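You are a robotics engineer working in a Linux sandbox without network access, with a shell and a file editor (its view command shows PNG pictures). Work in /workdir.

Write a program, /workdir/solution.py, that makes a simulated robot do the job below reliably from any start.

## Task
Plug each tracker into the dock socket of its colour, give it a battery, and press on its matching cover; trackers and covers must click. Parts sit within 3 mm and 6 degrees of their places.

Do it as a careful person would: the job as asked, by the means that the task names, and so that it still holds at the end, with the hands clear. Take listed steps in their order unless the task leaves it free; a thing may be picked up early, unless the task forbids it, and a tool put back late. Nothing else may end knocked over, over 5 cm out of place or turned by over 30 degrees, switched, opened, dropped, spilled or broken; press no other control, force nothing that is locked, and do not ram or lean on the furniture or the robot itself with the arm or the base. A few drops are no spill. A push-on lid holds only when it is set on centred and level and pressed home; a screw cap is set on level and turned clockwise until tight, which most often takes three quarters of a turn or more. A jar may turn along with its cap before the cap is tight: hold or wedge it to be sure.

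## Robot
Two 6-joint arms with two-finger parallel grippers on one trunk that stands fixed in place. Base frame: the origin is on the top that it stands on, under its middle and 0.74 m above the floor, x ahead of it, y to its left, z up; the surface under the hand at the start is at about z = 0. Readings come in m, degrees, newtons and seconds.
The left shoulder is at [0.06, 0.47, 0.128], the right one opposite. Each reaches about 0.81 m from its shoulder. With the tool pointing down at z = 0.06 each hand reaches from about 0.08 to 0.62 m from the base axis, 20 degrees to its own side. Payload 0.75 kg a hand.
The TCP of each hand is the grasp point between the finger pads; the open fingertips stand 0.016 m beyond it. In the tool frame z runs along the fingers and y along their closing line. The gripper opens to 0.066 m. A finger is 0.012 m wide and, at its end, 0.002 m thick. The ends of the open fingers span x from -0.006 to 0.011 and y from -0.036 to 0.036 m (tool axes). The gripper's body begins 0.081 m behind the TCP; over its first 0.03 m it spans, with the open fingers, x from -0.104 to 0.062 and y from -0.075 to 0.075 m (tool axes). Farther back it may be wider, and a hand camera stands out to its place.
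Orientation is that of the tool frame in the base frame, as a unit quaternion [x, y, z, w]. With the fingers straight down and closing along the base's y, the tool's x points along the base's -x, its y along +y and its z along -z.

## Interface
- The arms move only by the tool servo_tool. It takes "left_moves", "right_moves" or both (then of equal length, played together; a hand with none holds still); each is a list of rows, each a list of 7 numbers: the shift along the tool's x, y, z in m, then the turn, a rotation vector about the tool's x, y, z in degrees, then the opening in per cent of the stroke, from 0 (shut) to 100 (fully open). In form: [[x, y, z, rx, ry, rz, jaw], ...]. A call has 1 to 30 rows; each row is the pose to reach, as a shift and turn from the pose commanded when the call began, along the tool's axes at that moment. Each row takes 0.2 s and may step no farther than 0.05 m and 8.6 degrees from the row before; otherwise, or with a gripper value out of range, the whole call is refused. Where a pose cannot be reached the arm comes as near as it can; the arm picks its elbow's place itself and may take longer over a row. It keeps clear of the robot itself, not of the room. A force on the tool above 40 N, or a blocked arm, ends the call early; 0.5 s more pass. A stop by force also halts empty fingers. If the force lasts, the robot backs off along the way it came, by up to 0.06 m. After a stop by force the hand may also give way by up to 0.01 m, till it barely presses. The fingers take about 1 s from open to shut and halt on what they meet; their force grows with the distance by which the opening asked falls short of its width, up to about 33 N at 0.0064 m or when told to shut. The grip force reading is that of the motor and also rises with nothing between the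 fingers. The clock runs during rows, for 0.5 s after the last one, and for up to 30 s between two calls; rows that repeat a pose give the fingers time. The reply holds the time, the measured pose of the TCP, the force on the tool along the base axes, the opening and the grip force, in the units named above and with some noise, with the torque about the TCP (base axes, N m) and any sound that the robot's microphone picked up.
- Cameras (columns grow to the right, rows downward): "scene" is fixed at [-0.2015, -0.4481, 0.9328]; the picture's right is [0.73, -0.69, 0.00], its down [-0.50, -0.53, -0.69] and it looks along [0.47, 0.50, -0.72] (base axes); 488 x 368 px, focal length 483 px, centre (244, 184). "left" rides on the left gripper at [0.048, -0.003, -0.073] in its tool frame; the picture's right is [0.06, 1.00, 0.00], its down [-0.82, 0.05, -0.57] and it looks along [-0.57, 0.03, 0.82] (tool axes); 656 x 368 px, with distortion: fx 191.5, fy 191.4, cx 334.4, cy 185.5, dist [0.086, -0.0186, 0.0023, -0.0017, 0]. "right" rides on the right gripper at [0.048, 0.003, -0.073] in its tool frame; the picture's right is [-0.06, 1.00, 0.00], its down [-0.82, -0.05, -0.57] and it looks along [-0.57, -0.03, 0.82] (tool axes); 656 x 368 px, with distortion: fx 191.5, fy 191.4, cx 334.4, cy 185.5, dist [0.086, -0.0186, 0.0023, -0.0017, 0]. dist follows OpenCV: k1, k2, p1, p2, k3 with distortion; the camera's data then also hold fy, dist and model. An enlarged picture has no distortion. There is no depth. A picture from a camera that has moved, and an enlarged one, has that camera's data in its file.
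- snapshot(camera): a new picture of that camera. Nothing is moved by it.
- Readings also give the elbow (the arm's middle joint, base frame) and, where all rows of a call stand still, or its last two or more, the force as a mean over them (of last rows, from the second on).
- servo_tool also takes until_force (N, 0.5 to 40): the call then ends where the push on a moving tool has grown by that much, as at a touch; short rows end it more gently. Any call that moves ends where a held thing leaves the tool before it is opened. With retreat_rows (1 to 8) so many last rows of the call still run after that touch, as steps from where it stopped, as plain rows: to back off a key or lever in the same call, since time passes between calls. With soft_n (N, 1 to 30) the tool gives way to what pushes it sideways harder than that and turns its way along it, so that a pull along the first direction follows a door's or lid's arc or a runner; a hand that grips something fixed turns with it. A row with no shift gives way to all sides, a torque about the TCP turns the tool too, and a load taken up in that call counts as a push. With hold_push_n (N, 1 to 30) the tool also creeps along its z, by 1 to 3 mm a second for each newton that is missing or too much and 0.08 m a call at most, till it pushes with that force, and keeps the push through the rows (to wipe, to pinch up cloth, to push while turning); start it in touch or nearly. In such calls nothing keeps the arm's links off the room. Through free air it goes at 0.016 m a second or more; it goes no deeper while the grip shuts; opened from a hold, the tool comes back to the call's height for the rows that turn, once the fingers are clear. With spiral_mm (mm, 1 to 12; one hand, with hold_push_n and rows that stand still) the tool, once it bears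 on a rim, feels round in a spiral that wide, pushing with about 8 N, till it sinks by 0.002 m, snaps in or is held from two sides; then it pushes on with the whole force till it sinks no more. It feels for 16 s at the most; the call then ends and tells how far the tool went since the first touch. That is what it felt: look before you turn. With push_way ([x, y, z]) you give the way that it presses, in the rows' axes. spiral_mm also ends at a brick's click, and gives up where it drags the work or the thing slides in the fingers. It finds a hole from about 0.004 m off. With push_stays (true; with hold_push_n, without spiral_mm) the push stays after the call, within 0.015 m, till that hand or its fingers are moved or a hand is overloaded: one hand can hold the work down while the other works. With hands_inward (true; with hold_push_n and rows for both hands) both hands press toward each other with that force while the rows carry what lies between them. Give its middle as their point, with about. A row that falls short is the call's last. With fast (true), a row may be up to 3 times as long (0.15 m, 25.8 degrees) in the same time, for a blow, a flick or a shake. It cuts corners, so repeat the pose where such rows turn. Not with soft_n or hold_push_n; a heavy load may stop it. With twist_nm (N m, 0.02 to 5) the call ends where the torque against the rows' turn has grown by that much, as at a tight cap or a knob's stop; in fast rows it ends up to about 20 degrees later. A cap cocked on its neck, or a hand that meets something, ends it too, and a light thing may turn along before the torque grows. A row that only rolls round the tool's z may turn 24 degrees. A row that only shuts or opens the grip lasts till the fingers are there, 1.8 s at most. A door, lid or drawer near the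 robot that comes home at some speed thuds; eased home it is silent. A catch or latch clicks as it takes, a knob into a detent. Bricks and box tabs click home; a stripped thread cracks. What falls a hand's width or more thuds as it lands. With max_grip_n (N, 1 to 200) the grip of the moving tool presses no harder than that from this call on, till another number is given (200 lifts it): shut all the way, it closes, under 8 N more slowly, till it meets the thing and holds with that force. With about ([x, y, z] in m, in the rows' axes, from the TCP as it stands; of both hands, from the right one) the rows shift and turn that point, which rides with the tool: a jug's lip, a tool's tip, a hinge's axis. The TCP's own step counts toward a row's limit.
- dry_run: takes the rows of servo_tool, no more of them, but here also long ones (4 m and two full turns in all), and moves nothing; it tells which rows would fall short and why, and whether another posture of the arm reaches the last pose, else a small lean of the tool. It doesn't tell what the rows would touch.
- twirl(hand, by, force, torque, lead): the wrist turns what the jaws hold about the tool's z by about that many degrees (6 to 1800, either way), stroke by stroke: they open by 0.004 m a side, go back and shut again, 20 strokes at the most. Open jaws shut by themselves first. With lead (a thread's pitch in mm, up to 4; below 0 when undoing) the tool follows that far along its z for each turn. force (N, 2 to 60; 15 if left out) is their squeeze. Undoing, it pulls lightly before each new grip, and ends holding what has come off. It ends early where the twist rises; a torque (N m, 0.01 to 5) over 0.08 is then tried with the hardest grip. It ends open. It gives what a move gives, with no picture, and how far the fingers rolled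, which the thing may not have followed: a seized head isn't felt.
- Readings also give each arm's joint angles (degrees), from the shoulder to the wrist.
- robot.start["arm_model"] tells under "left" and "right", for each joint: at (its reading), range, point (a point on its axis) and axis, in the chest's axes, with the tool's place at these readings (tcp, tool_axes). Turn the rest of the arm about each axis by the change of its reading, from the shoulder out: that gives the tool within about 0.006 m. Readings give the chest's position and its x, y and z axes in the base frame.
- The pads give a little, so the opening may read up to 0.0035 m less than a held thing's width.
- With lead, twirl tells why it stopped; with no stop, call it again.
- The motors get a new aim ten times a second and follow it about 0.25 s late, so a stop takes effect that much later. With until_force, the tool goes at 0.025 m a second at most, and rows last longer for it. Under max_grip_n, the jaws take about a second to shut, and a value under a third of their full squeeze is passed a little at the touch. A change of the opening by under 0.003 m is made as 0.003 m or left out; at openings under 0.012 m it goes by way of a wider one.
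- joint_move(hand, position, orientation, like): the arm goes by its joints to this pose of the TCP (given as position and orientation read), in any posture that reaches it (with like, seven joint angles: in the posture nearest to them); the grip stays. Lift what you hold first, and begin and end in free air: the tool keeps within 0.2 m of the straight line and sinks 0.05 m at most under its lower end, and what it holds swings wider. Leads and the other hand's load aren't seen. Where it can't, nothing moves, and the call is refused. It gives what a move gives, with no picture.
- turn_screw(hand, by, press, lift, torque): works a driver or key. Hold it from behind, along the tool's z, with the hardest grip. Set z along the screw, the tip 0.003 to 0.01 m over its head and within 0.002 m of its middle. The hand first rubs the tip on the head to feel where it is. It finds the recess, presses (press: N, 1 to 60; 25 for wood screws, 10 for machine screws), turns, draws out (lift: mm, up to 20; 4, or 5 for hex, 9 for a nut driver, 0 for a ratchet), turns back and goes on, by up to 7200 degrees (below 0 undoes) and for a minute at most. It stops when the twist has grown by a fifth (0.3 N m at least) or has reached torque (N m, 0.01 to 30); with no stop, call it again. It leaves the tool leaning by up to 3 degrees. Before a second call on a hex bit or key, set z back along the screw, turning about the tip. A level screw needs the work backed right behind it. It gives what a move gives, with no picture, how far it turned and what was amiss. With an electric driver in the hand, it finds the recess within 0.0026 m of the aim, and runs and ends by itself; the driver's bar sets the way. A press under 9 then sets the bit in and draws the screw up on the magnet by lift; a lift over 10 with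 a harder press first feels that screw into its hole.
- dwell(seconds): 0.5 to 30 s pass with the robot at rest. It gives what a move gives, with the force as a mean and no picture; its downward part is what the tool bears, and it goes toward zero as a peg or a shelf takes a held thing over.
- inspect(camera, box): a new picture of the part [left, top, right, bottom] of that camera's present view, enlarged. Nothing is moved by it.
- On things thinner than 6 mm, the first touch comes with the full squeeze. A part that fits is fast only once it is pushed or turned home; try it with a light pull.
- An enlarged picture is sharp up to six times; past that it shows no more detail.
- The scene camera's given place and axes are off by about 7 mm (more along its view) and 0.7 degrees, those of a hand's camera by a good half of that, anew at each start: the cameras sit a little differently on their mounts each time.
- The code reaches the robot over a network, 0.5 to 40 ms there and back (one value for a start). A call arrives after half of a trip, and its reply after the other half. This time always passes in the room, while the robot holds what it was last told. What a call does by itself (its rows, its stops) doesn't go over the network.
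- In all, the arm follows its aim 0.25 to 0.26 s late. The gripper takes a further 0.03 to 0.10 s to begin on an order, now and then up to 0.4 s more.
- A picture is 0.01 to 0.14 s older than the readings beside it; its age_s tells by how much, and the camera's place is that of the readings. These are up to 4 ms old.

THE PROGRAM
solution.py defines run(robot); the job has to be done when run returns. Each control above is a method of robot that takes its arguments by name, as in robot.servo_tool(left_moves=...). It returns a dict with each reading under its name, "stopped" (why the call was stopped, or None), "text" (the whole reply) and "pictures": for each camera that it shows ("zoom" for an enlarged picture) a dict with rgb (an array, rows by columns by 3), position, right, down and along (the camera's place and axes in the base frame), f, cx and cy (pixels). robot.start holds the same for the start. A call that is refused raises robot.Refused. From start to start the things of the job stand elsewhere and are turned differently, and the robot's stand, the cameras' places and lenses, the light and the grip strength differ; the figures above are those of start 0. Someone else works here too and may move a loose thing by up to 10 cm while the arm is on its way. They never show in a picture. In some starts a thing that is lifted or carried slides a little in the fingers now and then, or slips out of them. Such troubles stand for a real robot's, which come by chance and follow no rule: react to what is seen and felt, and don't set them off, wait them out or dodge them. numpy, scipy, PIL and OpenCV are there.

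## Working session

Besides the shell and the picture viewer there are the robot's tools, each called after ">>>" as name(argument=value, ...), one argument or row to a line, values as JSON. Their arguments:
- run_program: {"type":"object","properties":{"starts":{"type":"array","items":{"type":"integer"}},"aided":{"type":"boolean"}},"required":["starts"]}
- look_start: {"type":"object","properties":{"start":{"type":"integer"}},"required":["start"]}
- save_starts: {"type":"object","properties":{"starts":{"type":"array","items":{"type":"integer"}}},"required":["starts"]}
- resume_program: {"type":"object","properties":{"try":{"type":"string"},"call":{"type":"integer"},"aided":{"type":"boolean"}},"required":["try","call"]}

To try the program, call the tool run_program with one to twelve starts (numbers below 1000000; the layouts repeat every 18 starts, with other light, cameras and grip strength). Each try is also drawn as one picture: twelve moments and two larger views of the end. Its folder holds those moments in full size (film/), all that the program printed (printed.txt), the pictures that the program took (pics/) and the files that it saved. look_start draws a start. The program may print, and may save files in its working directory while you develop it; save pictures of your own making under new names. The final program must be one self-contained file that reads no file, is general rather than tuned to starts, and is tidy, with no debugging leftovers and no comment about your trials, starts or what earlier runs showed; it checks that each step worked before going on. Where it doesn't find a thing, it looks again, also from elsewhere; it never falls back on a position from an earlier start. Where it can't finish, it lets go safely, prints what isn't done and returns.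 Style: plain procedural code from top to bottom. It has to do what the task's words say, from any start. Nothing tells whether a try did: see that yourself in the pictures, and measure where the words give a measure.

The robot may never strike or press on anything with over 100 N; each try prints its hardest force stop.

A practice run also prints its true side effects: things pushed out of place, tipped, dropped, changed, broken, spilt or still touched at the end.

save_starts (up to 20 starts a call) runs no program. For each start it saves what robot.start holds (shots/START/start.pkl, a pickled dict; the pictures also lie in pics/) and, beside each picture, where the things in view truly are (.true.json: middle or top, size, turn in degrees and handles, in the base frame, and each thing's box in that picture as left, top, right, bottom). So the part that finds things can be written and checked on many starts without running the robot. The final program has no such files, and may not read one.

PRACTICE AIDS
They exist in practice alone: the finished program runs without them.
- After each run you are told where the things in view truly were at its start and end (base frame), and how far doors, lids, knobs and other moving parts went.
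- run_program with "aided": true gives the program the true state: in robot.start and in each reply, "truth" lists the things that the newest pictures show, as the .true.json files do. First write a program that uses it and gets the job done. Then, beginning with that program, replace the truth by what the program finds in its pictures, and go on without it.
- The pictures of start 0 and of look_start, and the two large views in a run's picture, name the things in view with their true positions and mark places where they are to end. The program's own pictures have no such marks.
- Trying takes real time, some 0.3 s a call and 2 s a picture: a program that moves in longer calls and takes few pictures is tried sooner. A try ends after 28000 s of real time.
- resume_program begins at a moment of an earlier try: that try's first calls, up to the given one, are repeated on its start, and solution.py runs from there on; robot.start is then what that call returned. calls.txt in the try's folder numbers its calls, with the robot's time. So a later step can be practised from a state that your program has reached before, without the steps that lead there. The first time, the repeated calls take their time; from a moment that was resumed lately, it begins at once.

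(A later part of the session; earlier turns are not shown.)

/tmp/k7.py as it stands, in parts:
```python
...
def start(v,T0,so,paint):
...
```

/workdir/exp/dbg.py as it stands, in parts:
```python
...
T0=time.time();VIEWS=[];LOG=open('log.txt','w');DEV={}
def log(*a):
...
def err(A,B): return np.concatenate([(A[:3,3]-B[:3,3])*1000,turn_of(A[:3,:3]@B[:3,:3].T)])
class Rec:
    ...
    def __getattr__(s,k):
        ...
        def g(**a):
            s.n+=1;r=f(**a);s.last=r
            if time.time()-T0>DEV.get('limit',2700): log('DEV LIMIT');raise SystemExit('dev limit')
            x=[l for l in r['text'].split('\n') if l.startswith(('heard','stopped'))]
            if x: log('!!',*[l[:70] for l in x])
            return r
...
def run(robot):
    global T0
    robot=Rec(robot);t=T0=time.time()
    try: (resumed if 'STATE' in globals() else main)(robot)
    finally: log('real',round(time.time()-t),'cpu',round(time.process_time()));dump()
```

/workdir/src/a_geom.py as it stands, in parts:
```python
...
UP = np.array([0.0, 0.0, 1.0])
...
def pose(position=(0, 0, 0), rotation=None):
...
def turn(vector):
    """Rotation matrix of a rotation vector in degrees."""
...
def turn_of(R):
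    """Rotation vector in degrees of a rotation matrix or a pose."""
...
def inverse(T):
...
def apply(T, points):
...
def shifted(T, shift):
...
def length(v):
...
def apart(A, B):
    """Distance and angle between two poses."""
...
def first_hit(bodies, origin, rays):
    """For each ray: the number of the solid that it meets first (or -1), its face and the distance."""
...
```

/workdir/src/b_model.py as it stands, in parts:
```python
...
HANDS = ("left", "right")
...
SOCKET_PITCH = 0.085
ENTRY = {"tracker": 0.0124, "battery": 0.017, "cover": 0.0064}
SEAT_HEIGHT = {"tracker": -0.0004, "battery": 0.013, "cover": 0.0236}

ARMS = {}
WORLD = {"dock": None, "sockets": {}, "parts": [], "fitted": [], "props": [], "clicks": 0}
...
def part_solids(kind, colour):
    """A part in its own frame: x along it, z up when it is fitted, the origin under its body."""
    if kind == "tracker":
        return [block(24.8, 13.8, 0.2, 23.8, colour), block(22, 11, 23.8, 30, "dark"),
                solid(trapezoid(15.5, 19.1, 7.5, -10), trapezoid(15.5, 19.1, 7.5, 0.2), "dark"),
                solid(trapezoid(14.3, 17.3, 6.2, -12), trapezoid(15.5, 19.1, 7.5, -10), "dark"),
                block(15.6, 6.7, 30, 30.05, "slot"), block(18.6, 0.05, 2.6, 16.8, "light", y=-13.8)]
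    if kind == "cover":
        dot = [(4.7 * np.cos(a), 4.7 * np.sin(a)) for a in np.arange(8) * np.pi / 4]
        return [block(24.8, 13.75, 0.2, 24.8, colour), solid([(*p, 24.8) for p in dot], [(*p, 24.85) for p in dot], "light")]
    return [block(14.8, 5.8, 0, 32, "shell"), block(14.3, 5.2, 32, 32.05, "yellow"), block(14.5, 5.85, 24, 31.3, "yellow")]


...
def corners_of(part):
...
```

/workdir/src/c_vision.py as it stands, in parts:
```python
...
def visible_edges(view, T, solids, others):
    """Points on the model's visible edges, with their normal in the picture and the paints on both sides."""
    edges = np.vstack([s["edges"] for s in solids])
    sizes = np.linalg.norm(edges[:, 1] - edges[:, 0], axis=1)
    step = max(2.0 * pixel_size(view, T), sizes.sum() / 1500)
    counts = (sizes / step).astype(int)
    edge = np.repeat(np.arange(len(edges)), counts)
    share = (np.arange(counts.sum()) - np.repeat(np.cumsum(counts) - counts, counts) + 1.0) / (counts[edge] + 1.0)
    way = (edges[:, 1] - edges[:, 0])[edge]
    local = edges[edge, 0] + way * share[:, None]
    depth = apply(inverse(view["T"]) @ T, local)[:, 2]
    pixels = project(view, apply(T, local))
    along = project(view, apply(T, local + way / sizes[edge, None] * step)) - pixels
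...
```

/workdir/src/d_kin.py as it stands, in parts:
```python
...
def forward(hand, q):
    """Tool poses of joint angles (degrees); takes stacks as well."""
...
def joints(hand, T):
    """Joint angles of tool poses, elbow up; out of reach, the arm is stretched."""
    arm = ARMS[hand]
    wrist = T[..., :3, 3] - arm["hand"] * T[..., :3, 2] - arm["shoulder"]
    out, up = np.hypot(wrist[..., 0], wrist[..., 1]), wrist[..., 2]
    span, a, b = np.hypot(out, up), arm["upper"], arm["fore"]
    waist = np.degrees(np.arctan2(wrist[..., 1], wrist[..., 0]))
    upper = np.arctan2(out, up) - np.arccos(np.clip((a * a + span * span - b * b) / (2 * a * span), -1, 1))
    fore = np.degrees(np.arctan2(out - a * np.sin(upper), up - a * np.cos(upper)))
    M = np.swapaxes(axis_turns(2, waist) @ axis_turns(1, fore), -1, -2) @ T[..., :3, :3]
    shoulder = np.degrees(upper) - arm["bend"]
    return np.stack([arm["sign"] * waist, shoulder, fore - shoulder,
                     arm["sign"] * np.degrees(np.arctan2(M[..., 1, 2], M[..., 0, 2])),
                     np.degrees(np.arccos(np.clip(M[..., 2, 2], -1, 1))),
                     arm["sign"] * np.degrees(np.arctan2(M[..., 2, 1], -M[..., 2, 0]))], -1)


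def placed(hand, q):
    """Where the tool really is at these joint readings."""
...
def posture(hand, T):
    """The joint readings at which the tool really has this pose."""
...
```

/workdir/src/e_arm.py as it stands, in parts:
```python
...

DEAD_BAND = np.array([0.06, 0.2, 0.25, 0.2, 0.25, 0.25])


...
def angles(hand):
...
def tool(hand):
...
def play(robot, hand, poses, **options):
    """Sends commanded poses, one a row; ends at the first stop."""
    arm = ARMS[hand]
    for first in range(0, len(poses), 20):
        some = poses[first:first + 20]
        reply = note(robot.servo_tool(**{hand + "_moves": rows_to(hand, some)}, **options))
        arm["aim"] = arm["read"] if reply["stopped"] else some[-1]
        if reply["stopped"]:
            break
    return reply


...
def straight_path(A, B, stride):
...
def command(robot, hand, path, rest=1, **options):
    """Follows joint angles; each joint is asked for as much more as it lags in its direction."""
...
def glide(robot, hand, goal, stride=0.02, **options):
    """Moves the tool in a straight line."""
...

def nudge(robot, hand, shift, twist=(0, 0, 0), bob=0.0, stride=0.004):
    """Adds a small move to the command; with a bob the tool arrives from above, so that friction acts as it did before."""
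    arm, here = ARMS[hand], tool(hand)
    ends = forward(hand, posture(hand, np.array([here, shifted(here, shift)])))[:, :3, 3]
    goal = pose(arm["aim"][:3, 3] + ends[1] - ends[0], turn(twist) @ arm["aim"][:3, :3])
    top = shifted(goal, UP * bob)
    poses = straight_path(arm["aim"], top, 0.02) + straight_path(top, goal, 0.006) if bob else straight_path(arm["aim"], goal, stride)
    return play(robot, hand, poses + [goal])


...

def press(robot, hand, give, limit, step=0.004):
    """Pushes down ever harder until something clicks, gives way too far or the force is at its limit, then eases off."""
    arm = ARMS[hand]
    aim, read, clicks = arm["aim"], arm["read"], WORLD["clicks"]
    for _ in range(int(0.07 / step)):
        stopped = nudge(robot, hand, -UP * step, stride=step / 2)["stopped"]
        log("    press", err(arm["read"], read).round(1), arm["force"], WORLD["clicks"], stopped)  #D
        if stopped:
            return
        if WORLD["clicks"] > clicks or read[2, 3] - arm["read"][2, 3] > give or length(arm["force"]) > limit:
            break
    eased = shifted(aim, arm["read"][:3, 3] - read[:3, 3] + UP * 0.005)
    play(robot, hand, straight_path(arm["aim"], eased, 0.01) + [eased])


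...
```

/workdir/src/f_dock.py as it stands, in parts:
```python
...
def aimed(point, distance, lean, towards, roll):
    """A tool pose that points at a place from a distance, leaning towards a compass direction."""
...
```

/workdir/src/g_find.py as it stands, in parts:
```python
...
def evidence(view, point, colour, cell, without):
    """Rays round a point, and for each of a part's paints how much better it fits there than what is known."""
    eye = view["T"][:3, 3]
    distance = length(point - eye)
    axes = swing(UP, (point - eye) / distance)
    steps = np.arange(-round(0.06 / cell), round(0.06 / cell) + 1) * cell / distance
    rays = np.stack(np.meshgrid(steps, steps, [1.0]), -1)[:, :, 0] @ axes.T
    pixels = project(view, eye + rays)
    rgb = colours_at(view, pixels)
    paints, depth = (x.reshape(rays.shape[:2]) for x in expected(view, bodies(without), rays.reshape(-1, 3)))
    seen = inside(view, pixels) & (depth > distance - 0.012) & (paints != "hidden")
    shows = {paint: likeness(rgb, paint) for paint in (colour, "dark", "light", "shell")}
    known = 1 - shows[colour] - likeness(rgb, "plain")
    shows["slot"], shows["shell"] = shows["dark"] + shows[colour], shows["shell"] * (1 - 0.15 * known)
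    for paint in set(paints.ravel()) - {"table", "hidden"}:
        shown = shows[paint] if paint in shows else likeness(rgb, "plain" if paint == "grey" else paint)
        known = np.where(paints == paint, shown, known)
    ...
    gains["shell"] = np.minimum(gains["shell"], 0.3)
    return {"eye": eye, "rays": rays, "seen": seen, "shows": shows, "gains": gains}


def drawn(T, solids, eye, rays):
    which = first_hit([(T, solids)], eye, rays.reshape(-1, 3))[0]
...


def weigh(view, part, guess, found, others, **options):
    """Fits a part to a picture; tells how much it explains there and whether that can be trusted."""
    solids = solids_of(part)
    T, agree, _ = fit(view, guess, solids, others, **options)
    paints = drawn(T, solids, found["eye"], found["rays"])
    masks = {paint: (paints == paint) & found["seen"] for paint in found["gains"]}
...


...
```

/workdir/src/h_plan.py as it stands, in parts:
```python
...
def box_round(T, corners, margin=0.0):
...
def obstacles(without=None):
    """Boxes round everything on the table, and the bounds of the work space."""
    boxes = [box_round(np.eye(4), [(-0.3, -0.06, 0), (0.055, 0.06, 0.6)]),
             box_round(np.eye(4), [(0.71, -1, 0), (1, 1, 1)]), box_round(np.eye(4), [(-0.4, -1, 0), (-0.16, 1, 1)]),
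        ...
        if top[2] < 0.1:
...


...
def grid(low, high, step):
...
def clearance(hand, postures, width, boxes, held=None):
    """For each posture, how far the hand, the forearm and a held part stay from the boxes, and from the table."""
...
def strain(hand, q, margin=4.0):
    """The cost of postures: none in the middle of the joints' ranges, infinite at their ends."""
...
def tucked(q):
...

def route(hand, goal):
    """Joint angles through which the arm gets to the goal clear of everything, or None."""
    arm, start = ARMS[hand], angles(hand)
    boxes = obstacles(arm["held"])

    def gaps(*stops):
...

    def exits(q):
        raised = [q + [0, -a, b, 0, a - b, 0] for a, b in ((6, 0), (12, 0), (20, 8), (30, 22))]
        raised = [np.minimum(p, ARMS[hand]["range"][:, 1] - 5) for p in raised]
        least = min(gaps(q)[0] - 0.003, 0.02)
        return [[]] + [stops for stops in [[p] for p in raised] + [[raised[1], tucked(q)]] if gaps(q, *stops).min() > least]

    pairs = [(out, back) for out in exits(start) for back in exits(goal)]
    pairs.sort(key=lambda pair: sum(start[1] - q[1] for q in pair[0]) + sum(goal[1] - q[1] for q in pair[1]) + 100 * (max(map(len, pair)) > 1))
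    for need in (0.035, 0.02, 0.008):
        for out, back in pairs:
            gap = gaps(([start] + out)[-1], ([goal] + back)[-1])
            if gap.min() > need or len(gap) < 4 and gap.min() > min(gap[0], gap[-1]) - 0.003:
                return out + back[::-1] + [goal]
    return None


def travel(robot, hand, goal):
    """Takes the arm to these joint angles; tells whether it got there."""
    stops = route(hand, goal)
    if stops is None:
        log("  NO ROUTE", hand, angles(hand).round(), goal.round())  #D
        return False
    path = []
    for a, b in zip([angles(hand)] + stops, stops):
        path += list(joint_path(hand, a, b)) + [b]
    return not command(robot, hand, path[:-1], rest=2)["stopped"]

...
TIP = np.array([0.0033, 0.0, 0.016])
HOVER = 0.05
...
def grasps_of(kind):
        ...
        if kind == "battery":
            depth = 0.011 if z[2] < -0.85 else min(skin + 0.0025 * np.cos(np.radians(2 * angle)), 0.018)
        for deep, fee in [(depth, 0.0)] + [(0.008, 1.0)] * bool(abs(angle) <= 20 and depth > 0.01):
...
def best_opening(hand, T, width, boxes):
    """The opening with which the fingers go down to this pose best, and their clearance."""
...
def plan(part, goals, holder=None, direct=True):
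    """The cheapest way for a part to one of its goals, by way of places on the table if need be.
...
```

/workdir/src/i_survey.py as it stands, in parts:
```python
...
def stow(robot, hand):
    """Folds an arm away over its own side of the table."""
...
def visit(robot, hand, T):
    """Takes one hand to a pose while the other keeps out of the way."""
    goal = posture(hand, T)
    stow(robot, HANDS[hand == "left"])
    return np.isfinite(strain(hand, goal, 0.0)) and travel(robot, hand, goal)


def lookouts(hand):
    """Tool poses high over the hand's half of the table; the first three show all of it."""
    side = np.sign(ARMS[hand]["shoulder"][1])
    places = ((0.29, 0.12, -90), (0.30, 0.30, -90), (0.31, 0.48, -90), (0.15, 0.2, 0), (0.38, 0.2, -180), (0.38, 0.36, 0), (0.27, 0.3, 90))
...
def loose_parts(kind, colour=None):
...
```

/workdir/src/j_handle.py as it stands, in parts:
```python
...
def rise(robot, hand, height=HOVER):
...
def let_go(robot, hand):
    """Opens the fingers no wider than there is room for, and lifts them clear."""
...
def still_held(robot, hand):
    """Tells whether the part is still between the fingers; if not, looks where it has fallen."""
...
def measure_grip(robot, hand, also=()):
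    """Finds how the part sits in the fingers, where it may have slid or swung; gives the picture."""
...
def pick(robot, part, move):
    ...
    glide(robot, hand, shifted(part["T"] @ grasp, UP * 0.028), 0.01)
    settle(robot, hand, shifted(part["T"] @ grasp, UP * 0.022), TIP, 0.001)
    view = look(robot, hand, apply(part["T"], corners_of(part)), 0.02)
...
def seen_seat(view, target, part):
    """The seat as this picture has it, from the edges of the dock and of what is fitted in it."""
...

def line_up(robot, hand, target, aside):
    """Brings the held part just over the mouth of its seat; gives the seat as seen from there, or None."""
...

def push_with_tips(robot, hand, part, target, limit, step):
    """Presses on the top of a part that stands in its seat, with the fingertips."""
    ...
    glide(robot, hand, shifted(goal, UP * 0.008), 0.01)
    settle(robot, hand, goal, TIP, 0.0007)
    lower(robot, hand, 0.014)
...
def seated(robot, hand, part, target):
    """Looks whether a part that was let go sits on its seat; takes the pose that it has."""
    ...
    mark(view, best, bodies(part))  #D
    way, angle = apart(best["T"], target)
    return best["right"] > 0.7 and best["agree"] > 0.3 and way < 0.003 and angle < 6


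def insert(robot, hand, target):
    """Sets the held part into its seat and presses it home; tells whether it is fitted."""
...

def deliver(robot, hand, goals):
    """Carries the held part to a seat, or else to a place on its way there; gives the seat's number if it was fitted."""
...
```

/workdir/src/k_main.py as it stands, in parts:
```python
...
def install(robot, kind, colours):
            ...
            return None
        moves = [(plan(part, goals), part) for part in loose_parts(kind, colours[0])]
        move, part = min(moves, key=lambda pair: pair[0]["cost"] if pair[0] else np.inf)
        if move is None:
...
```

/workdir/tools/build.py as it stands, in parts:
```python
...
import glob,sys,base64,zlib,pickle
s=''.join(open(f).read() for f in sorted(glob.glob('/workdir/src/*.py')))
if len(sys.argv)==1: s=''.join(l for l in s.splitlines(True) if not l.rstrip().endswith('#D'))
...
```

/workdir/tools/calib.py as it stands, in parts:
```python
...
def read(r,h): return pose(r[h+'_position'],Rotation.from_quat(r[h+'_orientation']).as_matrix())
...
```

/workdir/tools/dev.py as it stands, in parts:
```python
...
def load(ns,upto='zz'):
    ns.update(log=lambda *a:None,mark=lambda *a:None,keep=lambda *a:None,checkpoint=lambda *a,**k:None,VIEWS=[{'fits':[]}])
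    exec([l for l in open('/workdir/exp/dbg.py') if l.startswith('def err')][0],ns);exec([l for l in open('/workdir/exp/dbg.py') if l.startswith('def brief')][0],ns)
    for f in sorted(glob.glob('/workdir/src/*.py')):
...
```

View /workdir/view/a.png

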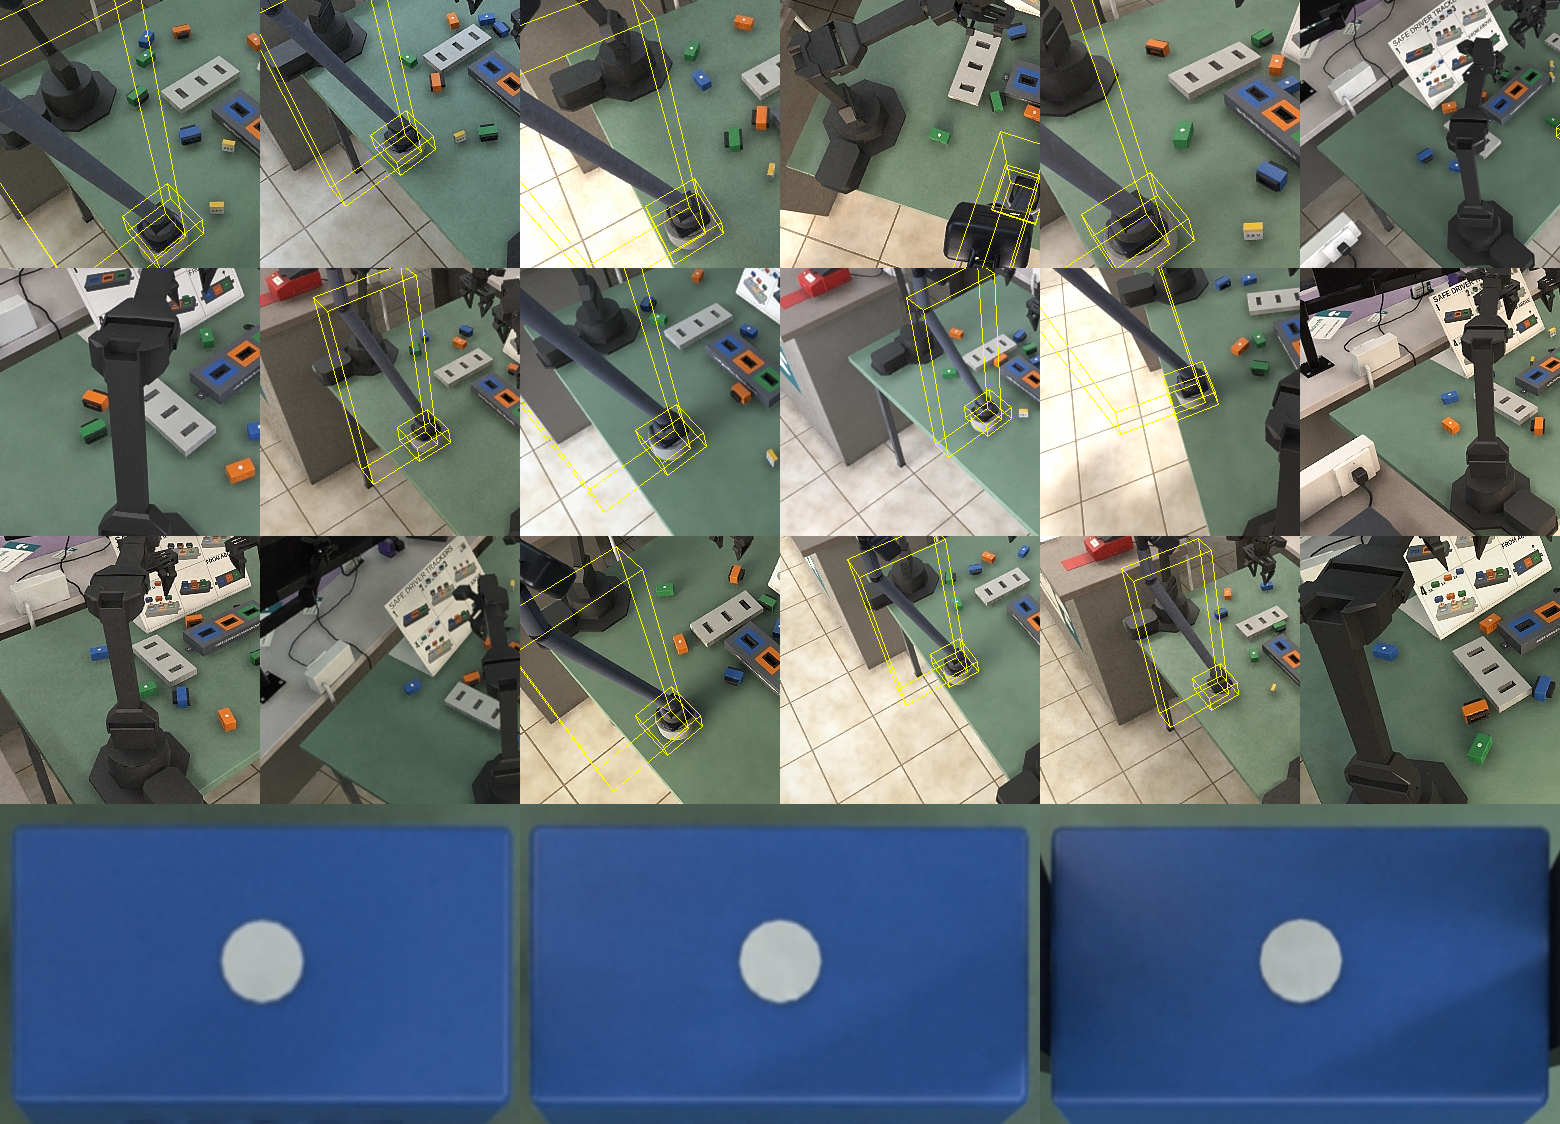

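```bash
cd /workdir && cp -r src /tmp/src_019 && python3 - <<'E'
def sub(f,a,b):
    s=open(f).read(); assert s.count(a)==1,(f,a,s.count(a)); open(f,'w').write(s.replace(a,b))
def cut(f,a,b,new):
    s=open(f).read(); i=s.index(a); j=s.index(b,i) if b else len(s); open(f,'w').write(s[:i]+new+s[j:])
B,C,E,G,H,I,J,K=['src/'+n+'.py' for n in 'b_model c_vision e_arm g_find h_plan i_survey j_handle k_main'.split()]
sub(B,'"battery": 0.017,','"battery": 0.018,'); sub(B,'"battery": 0.013,','"battery": 0.0116,')
sub(B,'(4.7 * np.cos(a), 4.7 * np.sin(a))','(4.25 * np.cos(a), 4.25 * np.sin(a))'); sub(B,'(*p, 24.85)','(*p, 25.4)')
sub(C,'sizes.sum() / 1500','sizes.sum() / 4000')
# occlusion in weigh
sub(G,'"rays": rays, "seen": seen,','"rays": rays, "seen": seen, "depth": depth,')
cut(G,'def drawn(','def weigh(','''def drawn(T, solids, eye, rays, screen=np.inf):
    """The paints that a model shows along the rays, where it is nearer than the screen."""
    which, _, depth = (x.reshape(rays.shape[:2]) for x in first_hit([(T, solids)], eye, rays.reshape(-1, 3)))
    return np.array([s["paint"] for s in solids] + [""])[np.where(depth < screen, which, -1)]


''')
sub(G,'paints = drawn(T, solids, found["eye"], found["rays"])','paints = drawn(T, solids, found["eye"], found["rays"], found["depth"] + 0.002)')
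# mast
sub(H,'boxes = [box_round(np.eye(4), [(-0.3, -0.06, 0), (0.055, 0.06, 0.6)]),','boxes = [box_round(np.eye(4), [(-0.3, -0.035, 0), (0.025, 0.035, 0.6)]), box_round(np.eye(4), [(-0.06, -0.06, 0), (0.06, 0.06, 0.06)]),')
sub(H,'depth = 0.011 if z[2] < -0.85','depth = 0.016 if z[2] < -0.85')
cut(H,'    def exits(q):','def travel(','''    def exits(q):
        raised = [q + [0, -a, b, 0, a - b, 0] for a, b in ((6, 0), (12, 0), (20, 8), (30, 22))]
        raised = [np.minimum(p, arm["range"][:, 1] - 5) for p in raised]
        ways = [[p] for p in raised] + [[raised[1], tucked(q)], [raised[0], tucked(q)], [tucked(q)]]
        return [([], 1.0)] + [(stops, leeway(gaps(q, *stops), 0)) for stops in ways]

    def leeway(gap, *ends):
        return 1.0 if gap.min() > max(gap[list(ends)].min() - 0.003, -0.008) else gap.min()

    def detour(pair):
        (out, _), (back, _) = pair
        return sum(start[1] - q[1] for q in out) + sum(goal[1] - q[1] for q in back) + 100 * (max(len(out), len(back)) > 1)

    pairs, middles = sorted(itertools.product(exits(start), exits(goal)), key=detour), {}
    for need in (0.035, 0.02, 0.008, 0.0):
        for number, ((out, room_out), (back, room_back)) in enumerate(pairs):
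            if min(room_out, room_back) > min(need, 0.02):
                if number not in middles:
                    gap = gaps(([start] + out)[-1], ([goal] + back)[-1])
                    middles[number] = leeway(gap, 0, -1) if len(gap) < 4 else gap.min()
                if middles[number] > need:
                    return out + back[::-1] + [goal]
    return None


''')
cut(I,'    goal = posture(hand, T)\n    stow(','\n\ndef lookouts','''    goal = posture(hand, T)
    return np.isfinite(strain(hand, goal, 0.0)) and stow(robot, HANDS[hand == "left"]) and travel(robot, hand, goal)
''')
# motion
sub(E,'DEAD_BAND = np.array([0.06, 0.2, 0.25, 0.2, 0.25, 0.25])','DEAD_BAND = np.array([0.06, 0.2, 0.25, 0.2, 0.25, 0.25])\nBACKLASH = np.array([0.6, -2.9, -1.0, 0.8, 1.1, 0.7])')
sub(E,'''        arm["aim"] = arm["read"] if reply["stopped"] else some[-1]''','''        arm["aim"] = shifted(arm["read"], UP * 0.004) if reply["stopped"] or "spiral_mm" in options else some[-1]''')
cut(E,'def nudge(','def press(','''def corrected(hand, shift, twist=(0, 0, 0)):
    """The commanded pose after the tool has been shifted and turned a little."""
    arm, here = ARMS[hand], tool(hand)
    ends = forward(hand, posture(hand, np.array([here, shifted(here, shift)])))[:, :3, 3]
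    return pose(arm["aim"][:3, 3] + ends[1] - ends[0], turn(twist) @ arm["aim"][:3, :3])


def nudge(robot, hand, shift, stride=0.004):
    goal = corrected(hand, shift)
    return play(robot, hand, straight_path(ARMS[hand]["aim"], goal, stride) + [goal])


def arrive(robot, hand, goal, drop=0.009):
    """Backs every joint off and comes down to a commanded pose, so that friction acts the same way each time."""
    top = shifted(goal, UP * drop)
    back = forward(hand, joints(hand, top) + BACKLASH)
    poses = straight_path(ARMS[hand]["aim"], back, 0.045) + [back] + straight_path(back, top, 0.02)
    return play(robot, hand, poses + straight_path(top, goal, 0.0032) + [goal])


def settle(robot, hand, goal, spot, within):
    """Corrects the command until this point of the tool frame is where the goal has it; gives up where it is held up."""
    for step in range(7):
        here = tool(hand)
        twist = turn_of(goal[:3, :3] @ here[:3, :3].T)
        twist *= step != 1 and length(twist) > 0.7
        miss = apply(goal, spot) - apply(pose(here[:3, 3], turn(twist) @ here[:3, :3]), spot)
        log("    settle", (miss * 1000).round(1), twist.round(1))  #D
        if step and length(miss[:2]) < within and abs(miss[2]) < max(0.0015, within) and length(twist) < 1.1:
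            return True
        if step > 2 and miss[2] < -0.006:
            return False
        miss -= np.clip(0.4 * miss, -0.0003, 0.0003)
        miss[2] = max(miss[2], 0.88 * miss[2])
        if arrive(robot, hand, corrected(hand, miss, twist))["stopped"]:
            return False
    return True


def sag(hand):
    """How far the tool is under its command."""
    return ARMS[hand]["aim"][2, 3] - ARMS[hand]["read"][2, 3]


def lower(robot, hand, depth, give=0.004, free=None):
    """Lowers the tool in small steps until it has gone this deep, or falls short of its command by give."""
    floor, free = tool(hand)[2, 3] - depth, sag(hand) if free is None else free
    while tool(hand)[2, 3] > floor and free - sag(hand) < give:
        if nudge(robot, hand, -UP * 0.0028)["stopped"]:
            break
        free = max(free, sag(hand) - 0.001)
        log("    lower", round((free - sag(hand)) * 1000, 1), round((tool(hand)[2, 3] - floor) * 1000, 1), ARMS[hand]["force"])  #D


def feel_in(robot, hand, push):
    """Feels round for the opening under a part that bears on a rim, and pushes it in."""
    down = [float(x) for x in tool(hand)[:3, :3].T @ -UP]
    reply = play(robot, hand, [ARMS[hand]["aim"]] * 3, hold_push_n=push, spiral_mm=4, push_way=down)
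    log("    spiral", [line[:260] for line in reply["text"].splitlines() if "spiral" in line or "felt" in line or "touch" in line])  #D


''')
# insertion
cut(J,'def line_up(','def push_with_tips','''def line_up(robot, hand, target):
    """Brings the held part just over the mouth of its seat; gives the seat as seen from there, or None."""
    part = ARMS[hand]["held"]
    over = UP * (ENTRY[part["kind"]] + 0.004)
    mouth = np.array([0, 0, corners_of(part)[:, 2].min()])
    glide(robot, hand, shifted(target, over + UP * 0.01) @ inverse(part["grip"]), 0.01)
    for look_number in range(3):
        if not still_held(robot, hand):
            return None
        view = measure_grip(robot, hand, [apply(target, grid((-0.035, -0.03, 0), (0.035, 0.03, 0), 1))])
        seen = seen_seat(view, target, part)
        goal = shifted(seen, over)
        miss, angle = apply(goal, mouth) - apply(part["T"], mouth), apart(goal, part["T"])[1]
        log("  miss", (miss * 1000).round(1), round(angle, 1))  #D
        if look_number and length(miss[:2]) < 0.0009 and abs(miss[2]) < 0.0025 and angle < 2:
            break
        if angle > 8 or not settle(robot, hand, goal @ inverse(part["grip"]), apply(part["grip"], mouth), 0.0006):
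            return None
    return seen


''')
cut(J,'def insert(','def deliver(','''def entered(part, seen):
    return part["T"][2, 3] - seen[2, 3] < ENTRY[part["kind"]] - (0.0055 if part["kind"] == "battery" else 0.0035)


def tap_in(robot, hand, seen, spread):
    """Sets a battery down lightly on its slot, here and there, until it goes in."""
    part, free = ARMS[hand]["held"], sag(hand)
    hover, drift = ARMS[hand]["aim"], np.zeros(3)
    for number in range(8):
        if number:
            aside = spread * np.sqrt(number / 7) * np.array([np.cos(2.4 * number), np.sin(2.4 * number), 0])
            if arrive(robot, hand, shifted(hover, aside + drift - UP * 0.007), 0.013)["stopped"]:
                return
            drift += (0.3 * (seen[:3, 3] + aside - part["T"][:3, 3])) * [1, 1, 0]
        lower(robot, hand, part["T"][2, 3] - seen[2, 3] - 0.004, 0.0035, free)
        log("  tap", err(part["T"], seen).round(1))  #D
        if entered(part, seen):
            return


def insert(robot, hand, target):
    """Sets the held part into its seat and presses it home; tells whether it is fitted."""
    part = ARMS[hand]["held"]
    kind, clicks = part["kind"], WORLD["clicks"]
    for attempt in range(4):
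        seen = line_up(robot, hand, target)
        if seen is None:
            break
        if kind == "battery" and (attempt + DEV["variant"]) % 2 == 0:
            tap_in(robot, hand, seen, 0.001 + 0.0004 * attempt)
        else:
            lower(robot, hand, part["T"][2, 3] - seen[2, 3] - 0.001, 0.004 if kind == "battery" else 0.006)
            log("  stands at", err(part["T"], seen).round(1))  #D
            if WORLD["clicks"] == clicks and not entered(part, seen):
                feel_in(robot, hand, 6 if kind == "battery" else 20)
                log("  felt to", err(part["T"], seen).round(1))  #D
        if WORLD["clicks"] > clicks or entered(part, seen):
            break
        rise(robot, hand, 0.02)
    if seen is None or WORLD["clicks"] == clicks and not entered(part, seen):
        rise(robot, hand, 0.03)
        return False
    if kind != "battery" and WORLD["clicks"] == clicks:
        press(robot, hand, part["T"][2, 3] - seen[2, 3] + 0.004, 33)
    else:
        nudge(robot, hand, UP * 0.005)
    let_go(robot, hand)
    for step in (0.004, 0.01, 0.02):
        home = seated(robot, hand, part, target)
        if WORLD["clicks"] > clicks or home and kind == "battery":
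            return True
        if length((part["T"] - target)[:2, 3]) > 0.003 or apart(part["T"], target)[1] > 8:
            return False
        push_with_tips(robot, hand, part, target, 12 if kind == "battery" else 60, step)
    return WORLD["clicks"] > clicks


''')
sub(J,'''    way, angle = apart(best["T"], target)
    return best["right"] > 0.7 and best["agree"] > 0.3 and way < 0.003 and angle < 6''','''    off = (best["T"] - target)[:3, 3]
    return best["right"] > 0.7 and best["agree"] > 0.3 and length(off[:2]) < 0.0035 and off[2] < 0.002 and apart(best["T"], target)[1] < 6''')
sub(J,'settle(robot, hand, shifted(part["T"] @ grasp, UP * 0.022), TIP, 0.001)','settle(robot, hand, shifted(part["T"] @ grasp, UP * 0.022), TIP, 0.002)')
sub(J,'settle(robot, hand, goal, TIP, 0.0007)','settle(robot, hand, goal, TIP, 0.001)')
sub(K,'''        moves = [(plan(part, goals), part) for part in loose_parts(kind, colours[0])]
''','''        near = [part for part in loose_parts(kind, colours[0]) if any(length((part["T"] - goal)[:2, 3]) < 0.04 for goal in goals)]
        moves = [(plan(part, goals), part) for part in near or loose_parts(kind, colours[0])]
''')
sub('exp/dbg.py',"robot=Rec(robot);t=T0=time.time()","robot=Rec(robot);t=T0=time.time();DEV['variant']=int(robot.start['pictures']['scene']['f']*1000)%2 if robot.start['pictures'].get('scene') else 0;log('variant',DEV['variant'])")
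E
cat > /tmp/r.py <<'E'
exec(open('/workdir/tools/dev.py').read());load(globals())
import time
rng=np.random.default_rng(0)
for run,ck in (('019_start2',68),('019_start4',68),('019_start5',69),('019_start0',66)):
    d=pickle.load(open(f'/workdir/runs/{run}/ck_{ck}.pkl','rb'));ARMS.update(d['ARMS']);WORLD.update(d['WORLD'])
    boxes=obstacles();fails=0;n=0;t=time.time()
    for hand in HANDS:
        Q=[]
        while len(Q)<40:
            p=[rng.uniform(0.08,0.56),rng.uniform(-0.55,0.55),rng.uniform(0.02,0.06)] if len(Q)%2 else [rng.uniform(0.08,0.2),rng.uniform(-0.15,0.15),0.025]
            T=aimed(p,0,rng.choice([0,0,20,45]),rng.uniform(0,360),rng.uniform(0,360));q=posture(hand,shifted(T,UP*HOVER))
            if np.isfinite(strain(hand,q)) and np.isfinite(strain(hand,posture(hand,T))) and best_opening(hand,T,0.05,boxes)[1]>-0.004: Q.append(q)
        for a,b in zip(Q,Q[1:]):
            for goal in (b,tucked(np.zeros(6))):
                ARMS[hand]['read']=forward(hand,a);n+=1
                if route(hand,goal) is None: fails+=1;print(hand,a.round(),goal.round(),placed(hand,a)[:3,3],placed(hand,goal)[:3,3],[np.minimum(*clearance(hand,x[None],0.066,boxes)) for x in (a,goal)])
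    print(run,n,fails,(time.time()-t)/n)
E
python3 /tmp/r.py
```

```text
right [  78.   23.   88.    3.   68. -153.] [ 86.  41.  57.   3.  81. -85.] [ 0.149 -0.023  0.075] [0.087 0.071 0.078] [array([0.04]), array([0.015])]
right [ 86.  41.  57.   3.  81. -85.] [ 77.  16.  98.   3.  64. 147.] [0.087 0.071 0.078] [ 0.146 -0.062  0.075] [array([0.015]), array([0.044])]
019_start2 156 2 0.1381006378393907
019_start4 156 0 0.11739880916399834
019_start5 156 0 0.11076977772590442
019_start0 156 0 0.09533566083663549
```

```bash
cd /workdir && cat > tools/ed.py <<'E'
def sub(f,a,b):
    s=open(f).read(); assert s.count(a)==1,(f,a,s.count(a)); open(f,'w').write(s.replace(a,b))
def cut(f,a,b,new):
    s=open(f).read(); i=s.index(a); j=s.index(b,i) if b else len(s); open(f,'w').write(s[:i]+new+s[j:])
A,B,C,D,E,F,G,H,I,J,K=['/workdir/src/'+n+'.py' for n in 'a_geom b_model c_vision d_kin e_arm f_dock g_find h_plan i_survey j_handle k_main'.split()]
E
python3 - <<'E'
exec(open('/workdir/tools/ed.py').read())
sub(H,'def route(hand, goal):','def route(hand, start, goal):')
sub(H,'arm, start = ARMS[hand], angles(hand)\n    boxes = obstacles(arm["held"])','arm = ARMS[hand]\n    boxes = obstacles(arm["held"])')
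sub(H,'''    stops = route(hand, goal)
''','''    stops, home = route(hand, angles(hand), goal), tucked(np.zeros(6))
    if stops is None:
        legs = route(hand, angles(hand), home), route(hand, home, goal)
        stops = legs[0] + legs[1] if all(legs) else None
''')
sub('exp/dbg.py',"DEV.get('limit',2700)","DEV.get('limit',3300)")
E
python3 tools/build.py exp/dbg.py
```

```text
1635 lines
```

>>> run_program(
  starts=[0,1,2,3,4,5,6,7],
)

```text
start 0: the program crashed; ended at 1764 s after 794 calls; force stops 0; side effects: tracker cell1 is still touched; picture: runs/021_start0/film.png
truly, at the start (base frame, m): backup battery middle [0.123, -0.024, 0.016], turned 138.0 degrees; backup battery middle [0.249, 0.08, 0.016], turned -56.0 degrees; backup battery middle [0.483, -0.245, 0.016], turned -105.0 degrees; blue tracker middle [0.205, 0.171, 0.014], turned -24.0 degrees; blue tracker cover middle [0.332, 0.531, 0.013], turned 31.0 degrees; orange tracker middle [0.425, 0.485, 0.014], turned 156.0 degrees; orange tracker cover middle [0.556, 0.308, 0.013], turned 81.0 degrees; green tracker middle [0.186, 0.358, 0.014], turned -170.0 degrees; green tracker cover middle [0.283, 0.465, 0.013], turned 12.0 degrees; battery holder middle [0.335, -0.25, 0.01], turned -90.0 degrees; tracker holder middle [0.335, 0.285, 0.011], turned -90.0 degrees
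truly, at the end (base frame, m): backup battery middle [0.134, 0.094, 0.159], turned 62.0 degrees; backup battery middle [0.249, 0.08, 0.016], turned -56.0 degrees; backup battery middle [0.335, 0.135, 0.062], turned 89.0 degrees; blue tracker middle [0.335, 0.135, 0.043], turned -91.0 degrees; blue tracker cover middle [0.332, 0.531, 0.013], turned 31.0 degrees; orange tracker middle [0.335, 0.05, 0.043], turned -90.0 degrees; orange tracker cover middle [0.556, 0.308, 0.013], turned 81.0 degrees; green tracker middle [0.335, -0.035, 0.043], turned -90.0 degrees; green tracker cover middle [0.283, 0.465, 0.013], turned 12.0 degrees; battery holder middle [0.335, -0.25, 0.01], turned -90.0 degrees; tracker holder middle [0.335, 0.285, 0.011], turned -90.0 degrees
dev limit

start 1: the program ran to its end; ended at 1581 s after 934 calls; force stops 1, the hardest at 40 N; side effects: none; picture: runs/021_start1/film.png
truly, at the start (base frame, m): backup battery middle [0.18, -0.295, 0.016], turned -22.0 degrees; backup battery middle [0.119, -0.079, 0.016], turned 164.0 degrees; backup battery middle [0.242, -0.426, 0.016], turned 80.0 degrees; blue tracker middle [0.479, 0.148, 0.014], turned -99.0 degrees; blue tracker cover middle [0.476, 0.216, 0.013], turned -28.0 degrees; orange tracker middle [0.194, 0.111, 0.014], turned -122.0 degrees; orange tracker cover middle [0.392, 0.284, 0.013], turned -113.0 degrees; green tracker middle [0.185, -0.116, 0.014], turned -33.0 degrees; green tracker cover middle [0.186, 0.241, 0.013], turned -81.0 degrees; tracker holder middle [0.325, 0.177, 0.011], turned -89.0 degrees; battery holder middle [0.335, -0.35, 0.01], turned -90.0 degrees; leaflet middle [0.596, -0.131, 0.133], turned -86.0 degrees
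truly, at the end (base frame, m): backup battery middle [0.242, -0.426, 0.016], turned 80.0 degrees; blue tracker middle [0.335, 0.035, 0.043], turned -91.0 degrees; blue tracker cover middle [0.335, 0.035, 0.071], turned 89.0 degrees; orange tracker middle [0.335, -0.05, 0.043], turned -90.0 degrees; orange tracker cover middle [0.335, -0.05, 0.071], turned 90.0 degrees; green tracker middle [0.335, -0.135, 0.043], turned -90.0 degrees; green tracker cover middle [0.186, 0.241, 0.013], turned -81.0 degrees; battery holder middle [0.335, -0.35, 0.01], turned -90.0 degrees; tracker holder middle [0.325, 0.177, 0.011], turned -89.0 degrees
truly, parts that move: ticket machine cover turns from 0 (shut) to 105 (open) degrees: -0 at the start, -0 to -0 on the way, -0 at the end
Not done: green battery, green cover

start 2: the program crashed; ended at 1862 s after 909 calls; force stops 0; side effects: tracker cell2 is still touched; picture: runs/021_start2/film.png
truly, at the start (base frame, m): backup battery middle [0.33, -0.227, 0.016], turned 173.0 degrees; backup battery middle [0.202, 0.008, 0.016], turned -134.0 degrees; backup battery middle [0.269, -0.01, 0.016], turned 53.0 degrees; blue tracker middle [0.519, 0.319, 0.014], turned -122.0 degrees; blue tracker cover middle [0.197, 0.326, 0.013], turned -86.0 degrees; orange tracker middle [0.261, 0.146, 0.014], turned 55.0 degrees; orange tracker cover middle [0.396, 0.448, 0.013], turned -49.0 degrees; green tracker middle [0.175, 0.127, 0.014], turned 63.0 degrees; green tracker cover middle [0.222, 0.43, 0.013], turned 43.0 degrees; battery holder middle [0.335, -0.3, 0.01], turned -90.0 degrees; tracker holder middle [0.391, 0.245, 0.011], turned -87.0 degrees; leaflet middle [0.586, -0.102, 0.133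], turned -100.0 degrees
truly, at the end (base frame, m): backup battery middle [0.335, 0.0, 0.062], turned 90.0 degrees; backup battery middle [0.165, -0.001, 0.017], turned 180.0 degrees; backup battery middle [0.269, -0.01, 0.016], turned 53.0 degrees; blue tracker middle [0.335, 0.085, 0.043], turned -90.0 degrees; blue tracker cover middle [0.197, 0.326, 0.013], turned -86.0 degrees; orange tracker middle [0.335, 0.0, 0.043], turned -90.0 degrees; orange tracker cover middle [0.396, 0.448, 0.013], turned -49.0 degrees; green tracker middle [0.335, -0.085, 0.043], turned -90.0 degrees; green tracker cover middle [0.222, 0.43, 0.013], turned 43.0 degrees; battery holder middle [0.335, -0.3, 0.01], turned -90.0 degrees; tracker holder middle [0.391, 0.245, 0.011], turned -87.0 degrees; leaflet middle [0.586, -0.102, 0.133], turned -100.0 degrees
dev limit

start 3: the program crashed; ended at 1845 s after 919 calls; force stops 0; side effects: tracker cell1 is still touched; picture: runs/021_start3/film.png
truly, at the start (base frame, m): backup battery middle [0.418, -0.147, 0.016], turned 156.0 degrees; backup battery middle [0.162, 0.001, 0.016], turned -142.0 degrees; backup battery middle [0.249, -0.203, 0.016], turned 47.0 degrees; blue tracker middle [0.42, 0.16, 0.014], turned -59.0 degrees; blue tracker cover middle [0.437, 0.345, 0.013], turned -159.0 degrees; orange tracker middle [0.398, -0.041, 0.014], turned -107.0 degrees; orange tracker cover middle [0.209, 0.043, 0.013], turned -94.0 degrees; green tracker middle [0.211, 0.146, 0.014], turned -147.0 degrees; green tracker cover middle [0.076, 0.26, 0.013], turned -92.0 degrees; tracker holder middle [0.285, 0.235, 0.011], turned -90.0 degrees; leaflet middle [0.581, 0.01, 0.133], turned -91.0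 degrees; battery holder middle [0.285, -0.3, 0.01], turned -90.0 degrees
truly, at the end (base frame, m): backup battery middle [0.144, -0.103, 0.065], turned 30.0 degrees; backup battery middle [0.162, 0.001, 0.016], turned -142.0 degrees; backup battery middle [0.285, -0.085, 0.062], turned 90.0 degrees; blue tracker middle [0.285, 0.085, 0.043], turned -90.0 degrees; blue tracker cover middle [0.437, 0.345, 0.013], turned -159.0 degrees; orange tracker middle [0.285, 0.0, 0.043], turned -90.0 degrees; orange tracker cover middle [0.209, 0.043, 0.013], turned -94.0 degrees; green tracker middle [0.285, -0.085, 0.043], turned -90.0 degrees; green tracker cover middle [0.076, 0.26, 0.013], turned -92.0 degrees; battery holder middle [0.285, -0.3, 0.01], turned -90.0 degrees; tracker holder middle [0.285, 0.235, 0.011], turned -90.0 degrees; leaflet middle [0.581, 0.01, 0.133], turned -91.0 degrees
dev limit

start 4: the program crashed; ended at 1817 s after 847 calls; force stops 0; side effects: none; picture: runs/021_start4/film.png
truly, at the start (base frame, m): backup battery middle [0.426, -0.119, 0.016], turned -91.0 degrees; backup battery middle [0.136, -0.101, 0.016], turned -39.0 degrees; backup battery middle [0.457, 0.062, 0.016], turned -43.0 degrees; blue tracker middle [0.232, -0.036, 0.014], turned -75.0 degrees; blue tracker cover middle [0.413, 0.128, 0.013], turned 174.0 degrees; orange tracker middle [0.277, 0.448, 0.014], turned -60.0 degrees; orange tracker cover middle [0.448, 0.202, 0.013], turned 39.0 degrees; green tracker middle [0.493, 0.306, 0.014], turned -174.0 degrees; green tracker cover middle [0.167, 0.154, 0.013], turned -134.0 degrees; tracker holder middle [0.335, 0.285, 0.011], turned -90.0 degrees; battery holder middle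 [0.335, -0.25, 0.01], turned -90.0 degrees; leaflet middle [0.604, 0.037, 0.133], turned -86.0 degrees
truly, at the end (base frame, m): backup battery middle [0.335, 0.135, 0.062], turned -90.0 degrees; backup battery middle [0.335, 0.05, 0.062], turned 90.0 degrees; backup battery middle [0.184, -0.004, 0.016], turned -120.0 degrees; blue tracker middle [0.335, 0.135, 0.043], turned -90.0 degrees; blue tracker cover middle [0.413, 0.128, 0.013], turned 174.0 degrees; orange tracker middle [0.335, 0.05, 0.043], turned -90.0 degrees; orange tracker cover middle [0.448, 0.202, 0.013], turned 39.0 degrees; green tracker middle [0.335, -0.035, 0.043], turned -90.0 degrees; green tracker cover middle [0.167, 0.154, 0.013], turned -134.0 degrees; tracker holder middle [0.335, 0.285, 0.011], turned -90.0 degrees; battery holder middle [0.335, -0.25, 0.01], turned -90.0 degrees; leaflet middle [0.604, 0.037, 0.133], turned -86.0 degrees
dev limit

start 5: the program crashed; ended at 1682 s after 723 calls; force stops 0; side effects: tracker cell2 is still touched; picture: runs/021_start5/film.png
truly, at the start (base frame, m): backup battery middle [0.137, -0.335, 0.016], turned 111.0 degrees; backup battery middle [0.318, -0.187, 0.016], turned 129.0 degrees; backup battery middle [0.281, -0.143, 0.016], turned 152.0 degrees; blue tracker middle [0.392, 0.401, 0.014], turned 80.0 degrees; blue tracker cover middle [0.281, 0.36, 0.013], turned 24.0 degrees; orange tracker middle [0.433, 0.1, 0.014], turned 32.0 degrees; orange tracker cover middle [0.483, 0.206, 0.013], turned -126.0 degrees; green tracker middle [0.438, -0.033, 0.014], turned -165.0 degrees; green tracker cover middle [0.149, 0.01, 0.013], turned 6.0 degrees; tracker holder middle [0.335, 0.235,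 0.011], turned -90.0 degrees; battery holder middle [0.335, -0.3, 0.01], turned -90.0 degrees; leaflet middle [0.63, 0.042, 0.133], turned -89.0 degrees
truly, at the end (base frame, m): backup battery middle [0.137, -0.335, 0.016], turned 111.0 degrees; backup battery middle [0.18, -0.099, 0.066], turned 0.0 degrees; backup battery middle [0.281, -0.143, 0.016], turned 152.0 degrees; blue tracker middle [0.335, 0.085, 0.043], turned -90.0 degrees; blue tracker cover middle [0.281, 0.36, 0.013], turned 24.0 degrees; orange tracker middle [0.335, 0.0, 0.043], turned -90.0 degrees; orange tracker cover middle [0.483, 0.206, 0.013], turned -126.0 degrees; green tracker middle [0.335, -0.085, 0.043], turned -90.0 degrees; green tracker cover middle [0.149, 0.01, 0.013], turned 6.0 degrees; battery holder middle [0.335, -0.3, 0.01], turned -90.0 degrees; tracker holder middle [0.335, 0.235, 0.011], turned -90.0 degrees
dev limit

start 6: the program ran to its end; ended at 1743 s after 858 calls; force stops 0; side effects: none; picture: runs/021_start6/film.png
truly, at the start (base frame, m): backup battery middle [0.405, -0.237, 0.016], turned -149.0 degrees; backup battery middle [0.327, -0.211, 0.016], turned -178.0 degrees; backup battery middle [0.203, -0.15, 0.016], turned 141.0 degrees; blue tracker middle [0.18, -0.017, 0.014], turned 18.0 degrees; blue tracker cover middle [0.118, 0.129, 0.013], turned -123.0 degrees; orange tracker middle [0.431, 0.324, 0.014], turned -157.0 degrees; orange tracker cover middle [0.079, 0.227, 0.013], turned -113.0 degrees; green tracker middle [0.366, 0.375, 0.014], turned -101.0 degrees; green tracker cover middle [0.408, 0.014, 0.013], turned 149.0 degrees; tracker holder middle [0.285, 0.235, 0.011], turned -90.0 degrees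; battery holder middle [0.285, -0.3, 0.01], turned -90.0 degrees; leaflet middle [0.569, 0.023, 0.133], turned -91.0 degrees
truly, at the end (base frame, m): backup battery middle [0.285, 0.084, 0.062], turned 90.0 degrees; backup battery middle [0.285, 0.0, 0.062], turned -90.0 degrees; blue tracker middle [0.285, 0.085, 0.043], turned -90.0 degrees; blue tracker cover middle [0.285, 0.085, 0.071], turned 90.0 degrees; orange tracker middle [0.285, 0.0, 0.043], turned -90.0 degrees; orange tracker cover middle [0.285, 0.0, 0.071], turned 90.0 degrees; green tracker middle [0.285, -0.085, 0.043], turned -90.0 degrees; green tracker cover middle [0.285, -0.085, 0.071], turned -91.0 degrees; battery holder middle [0.285, -0.3, 0.01], turned -90.0 degrees; tracker holder middle [0.285, 0.235, 0.011], turned -90.0 degrees
truly, parts that move: monitor arm turns from -25 (shut) to 20 (open) degrees: -0 at the start, -0 to -0 on the way, -0 at the end
All three trackers are plugged in, with battery and cover.

start 7: the program crashed; ended at 1714 s after 768 calls; force stops 1, the hardest at 42 N; side effects: tracker cell1 is still touched; picture: runs/021_start7/film.png
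truly, at the start (base frame, m): backup battery middle [0.478, -0.311, 0.016], turned -173.0 degrees; backup battery middle [0.408, -0.293, 0.016], turned -124.0 degrees; backup battery middle [0.339, -0.219, 0.016], turned 85.0 degrees; blue tracker middle [0.423, 0.349, 0.014], turned -76.0 degrees; blue tracker cover middle [0.28, 0.43, 0.013], turned -112.0 degrees; orange tracker middle [0.409, 0.052, 0.014], turned 109.0 degrees; orange tracker cover middle [0.356, 0.306, 0.013], turned -75.0 degrees; green tracker middle [0.204, 0.38, 0.014], turned 65.0 degrees; green tracker cover middle [0.56, 0.256, 0.013], turned -3.0 degrees; tracker holder middle [0.285, 0.185, 0.011], turned -90.0 degrees; leaflet middle [0.553, -0.037, 0.133], turned -90.0 degrees; battery holder middle [0.285, -0.35, 0.01], turned -90.0 degrees
truly, at the end (base frame, m): backup battery middle [0.138, -0.099, 0.024], turned -150.0 degrees; backup battery middle [0.339, -0.219, 0.016], turned 85.0 degrees; blue tracker middle [0.285, 0.035, 0.043], turned -90.0 degrees; blue tracker cover middle [0.28, 0.43, 0.013], turned -112.0 degrees; orange tracker middle [0.285, -0.05, 0.043], turned -90.0 degrees; orange tracker cover middle [0.356, 0.306, 0.013], turned -75.0 degrees; green tracker cover middle [0.56, 0.256, 0.013], turned -3.0 degrees; battery holder middle [0.285, -0.35, 0.01], turned -90.0 degrees; tracker holder middle [0.285, 0.185, 0.011], turned -90.0 degrees; leaflet middle [0.553, -0.037, 0.133], turned -90.0 degrees; ticket machine cover middle [0.008, 0.83, 0.242], turned to -0.0 degrees (shut 0.0, open 105.0)
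truly, parts that move: ticket machine cover turns from 0 (shut) to 105 (open) degrees: -0 at the start, -0 to -0 on the way, -0 at the end
dev limit
```

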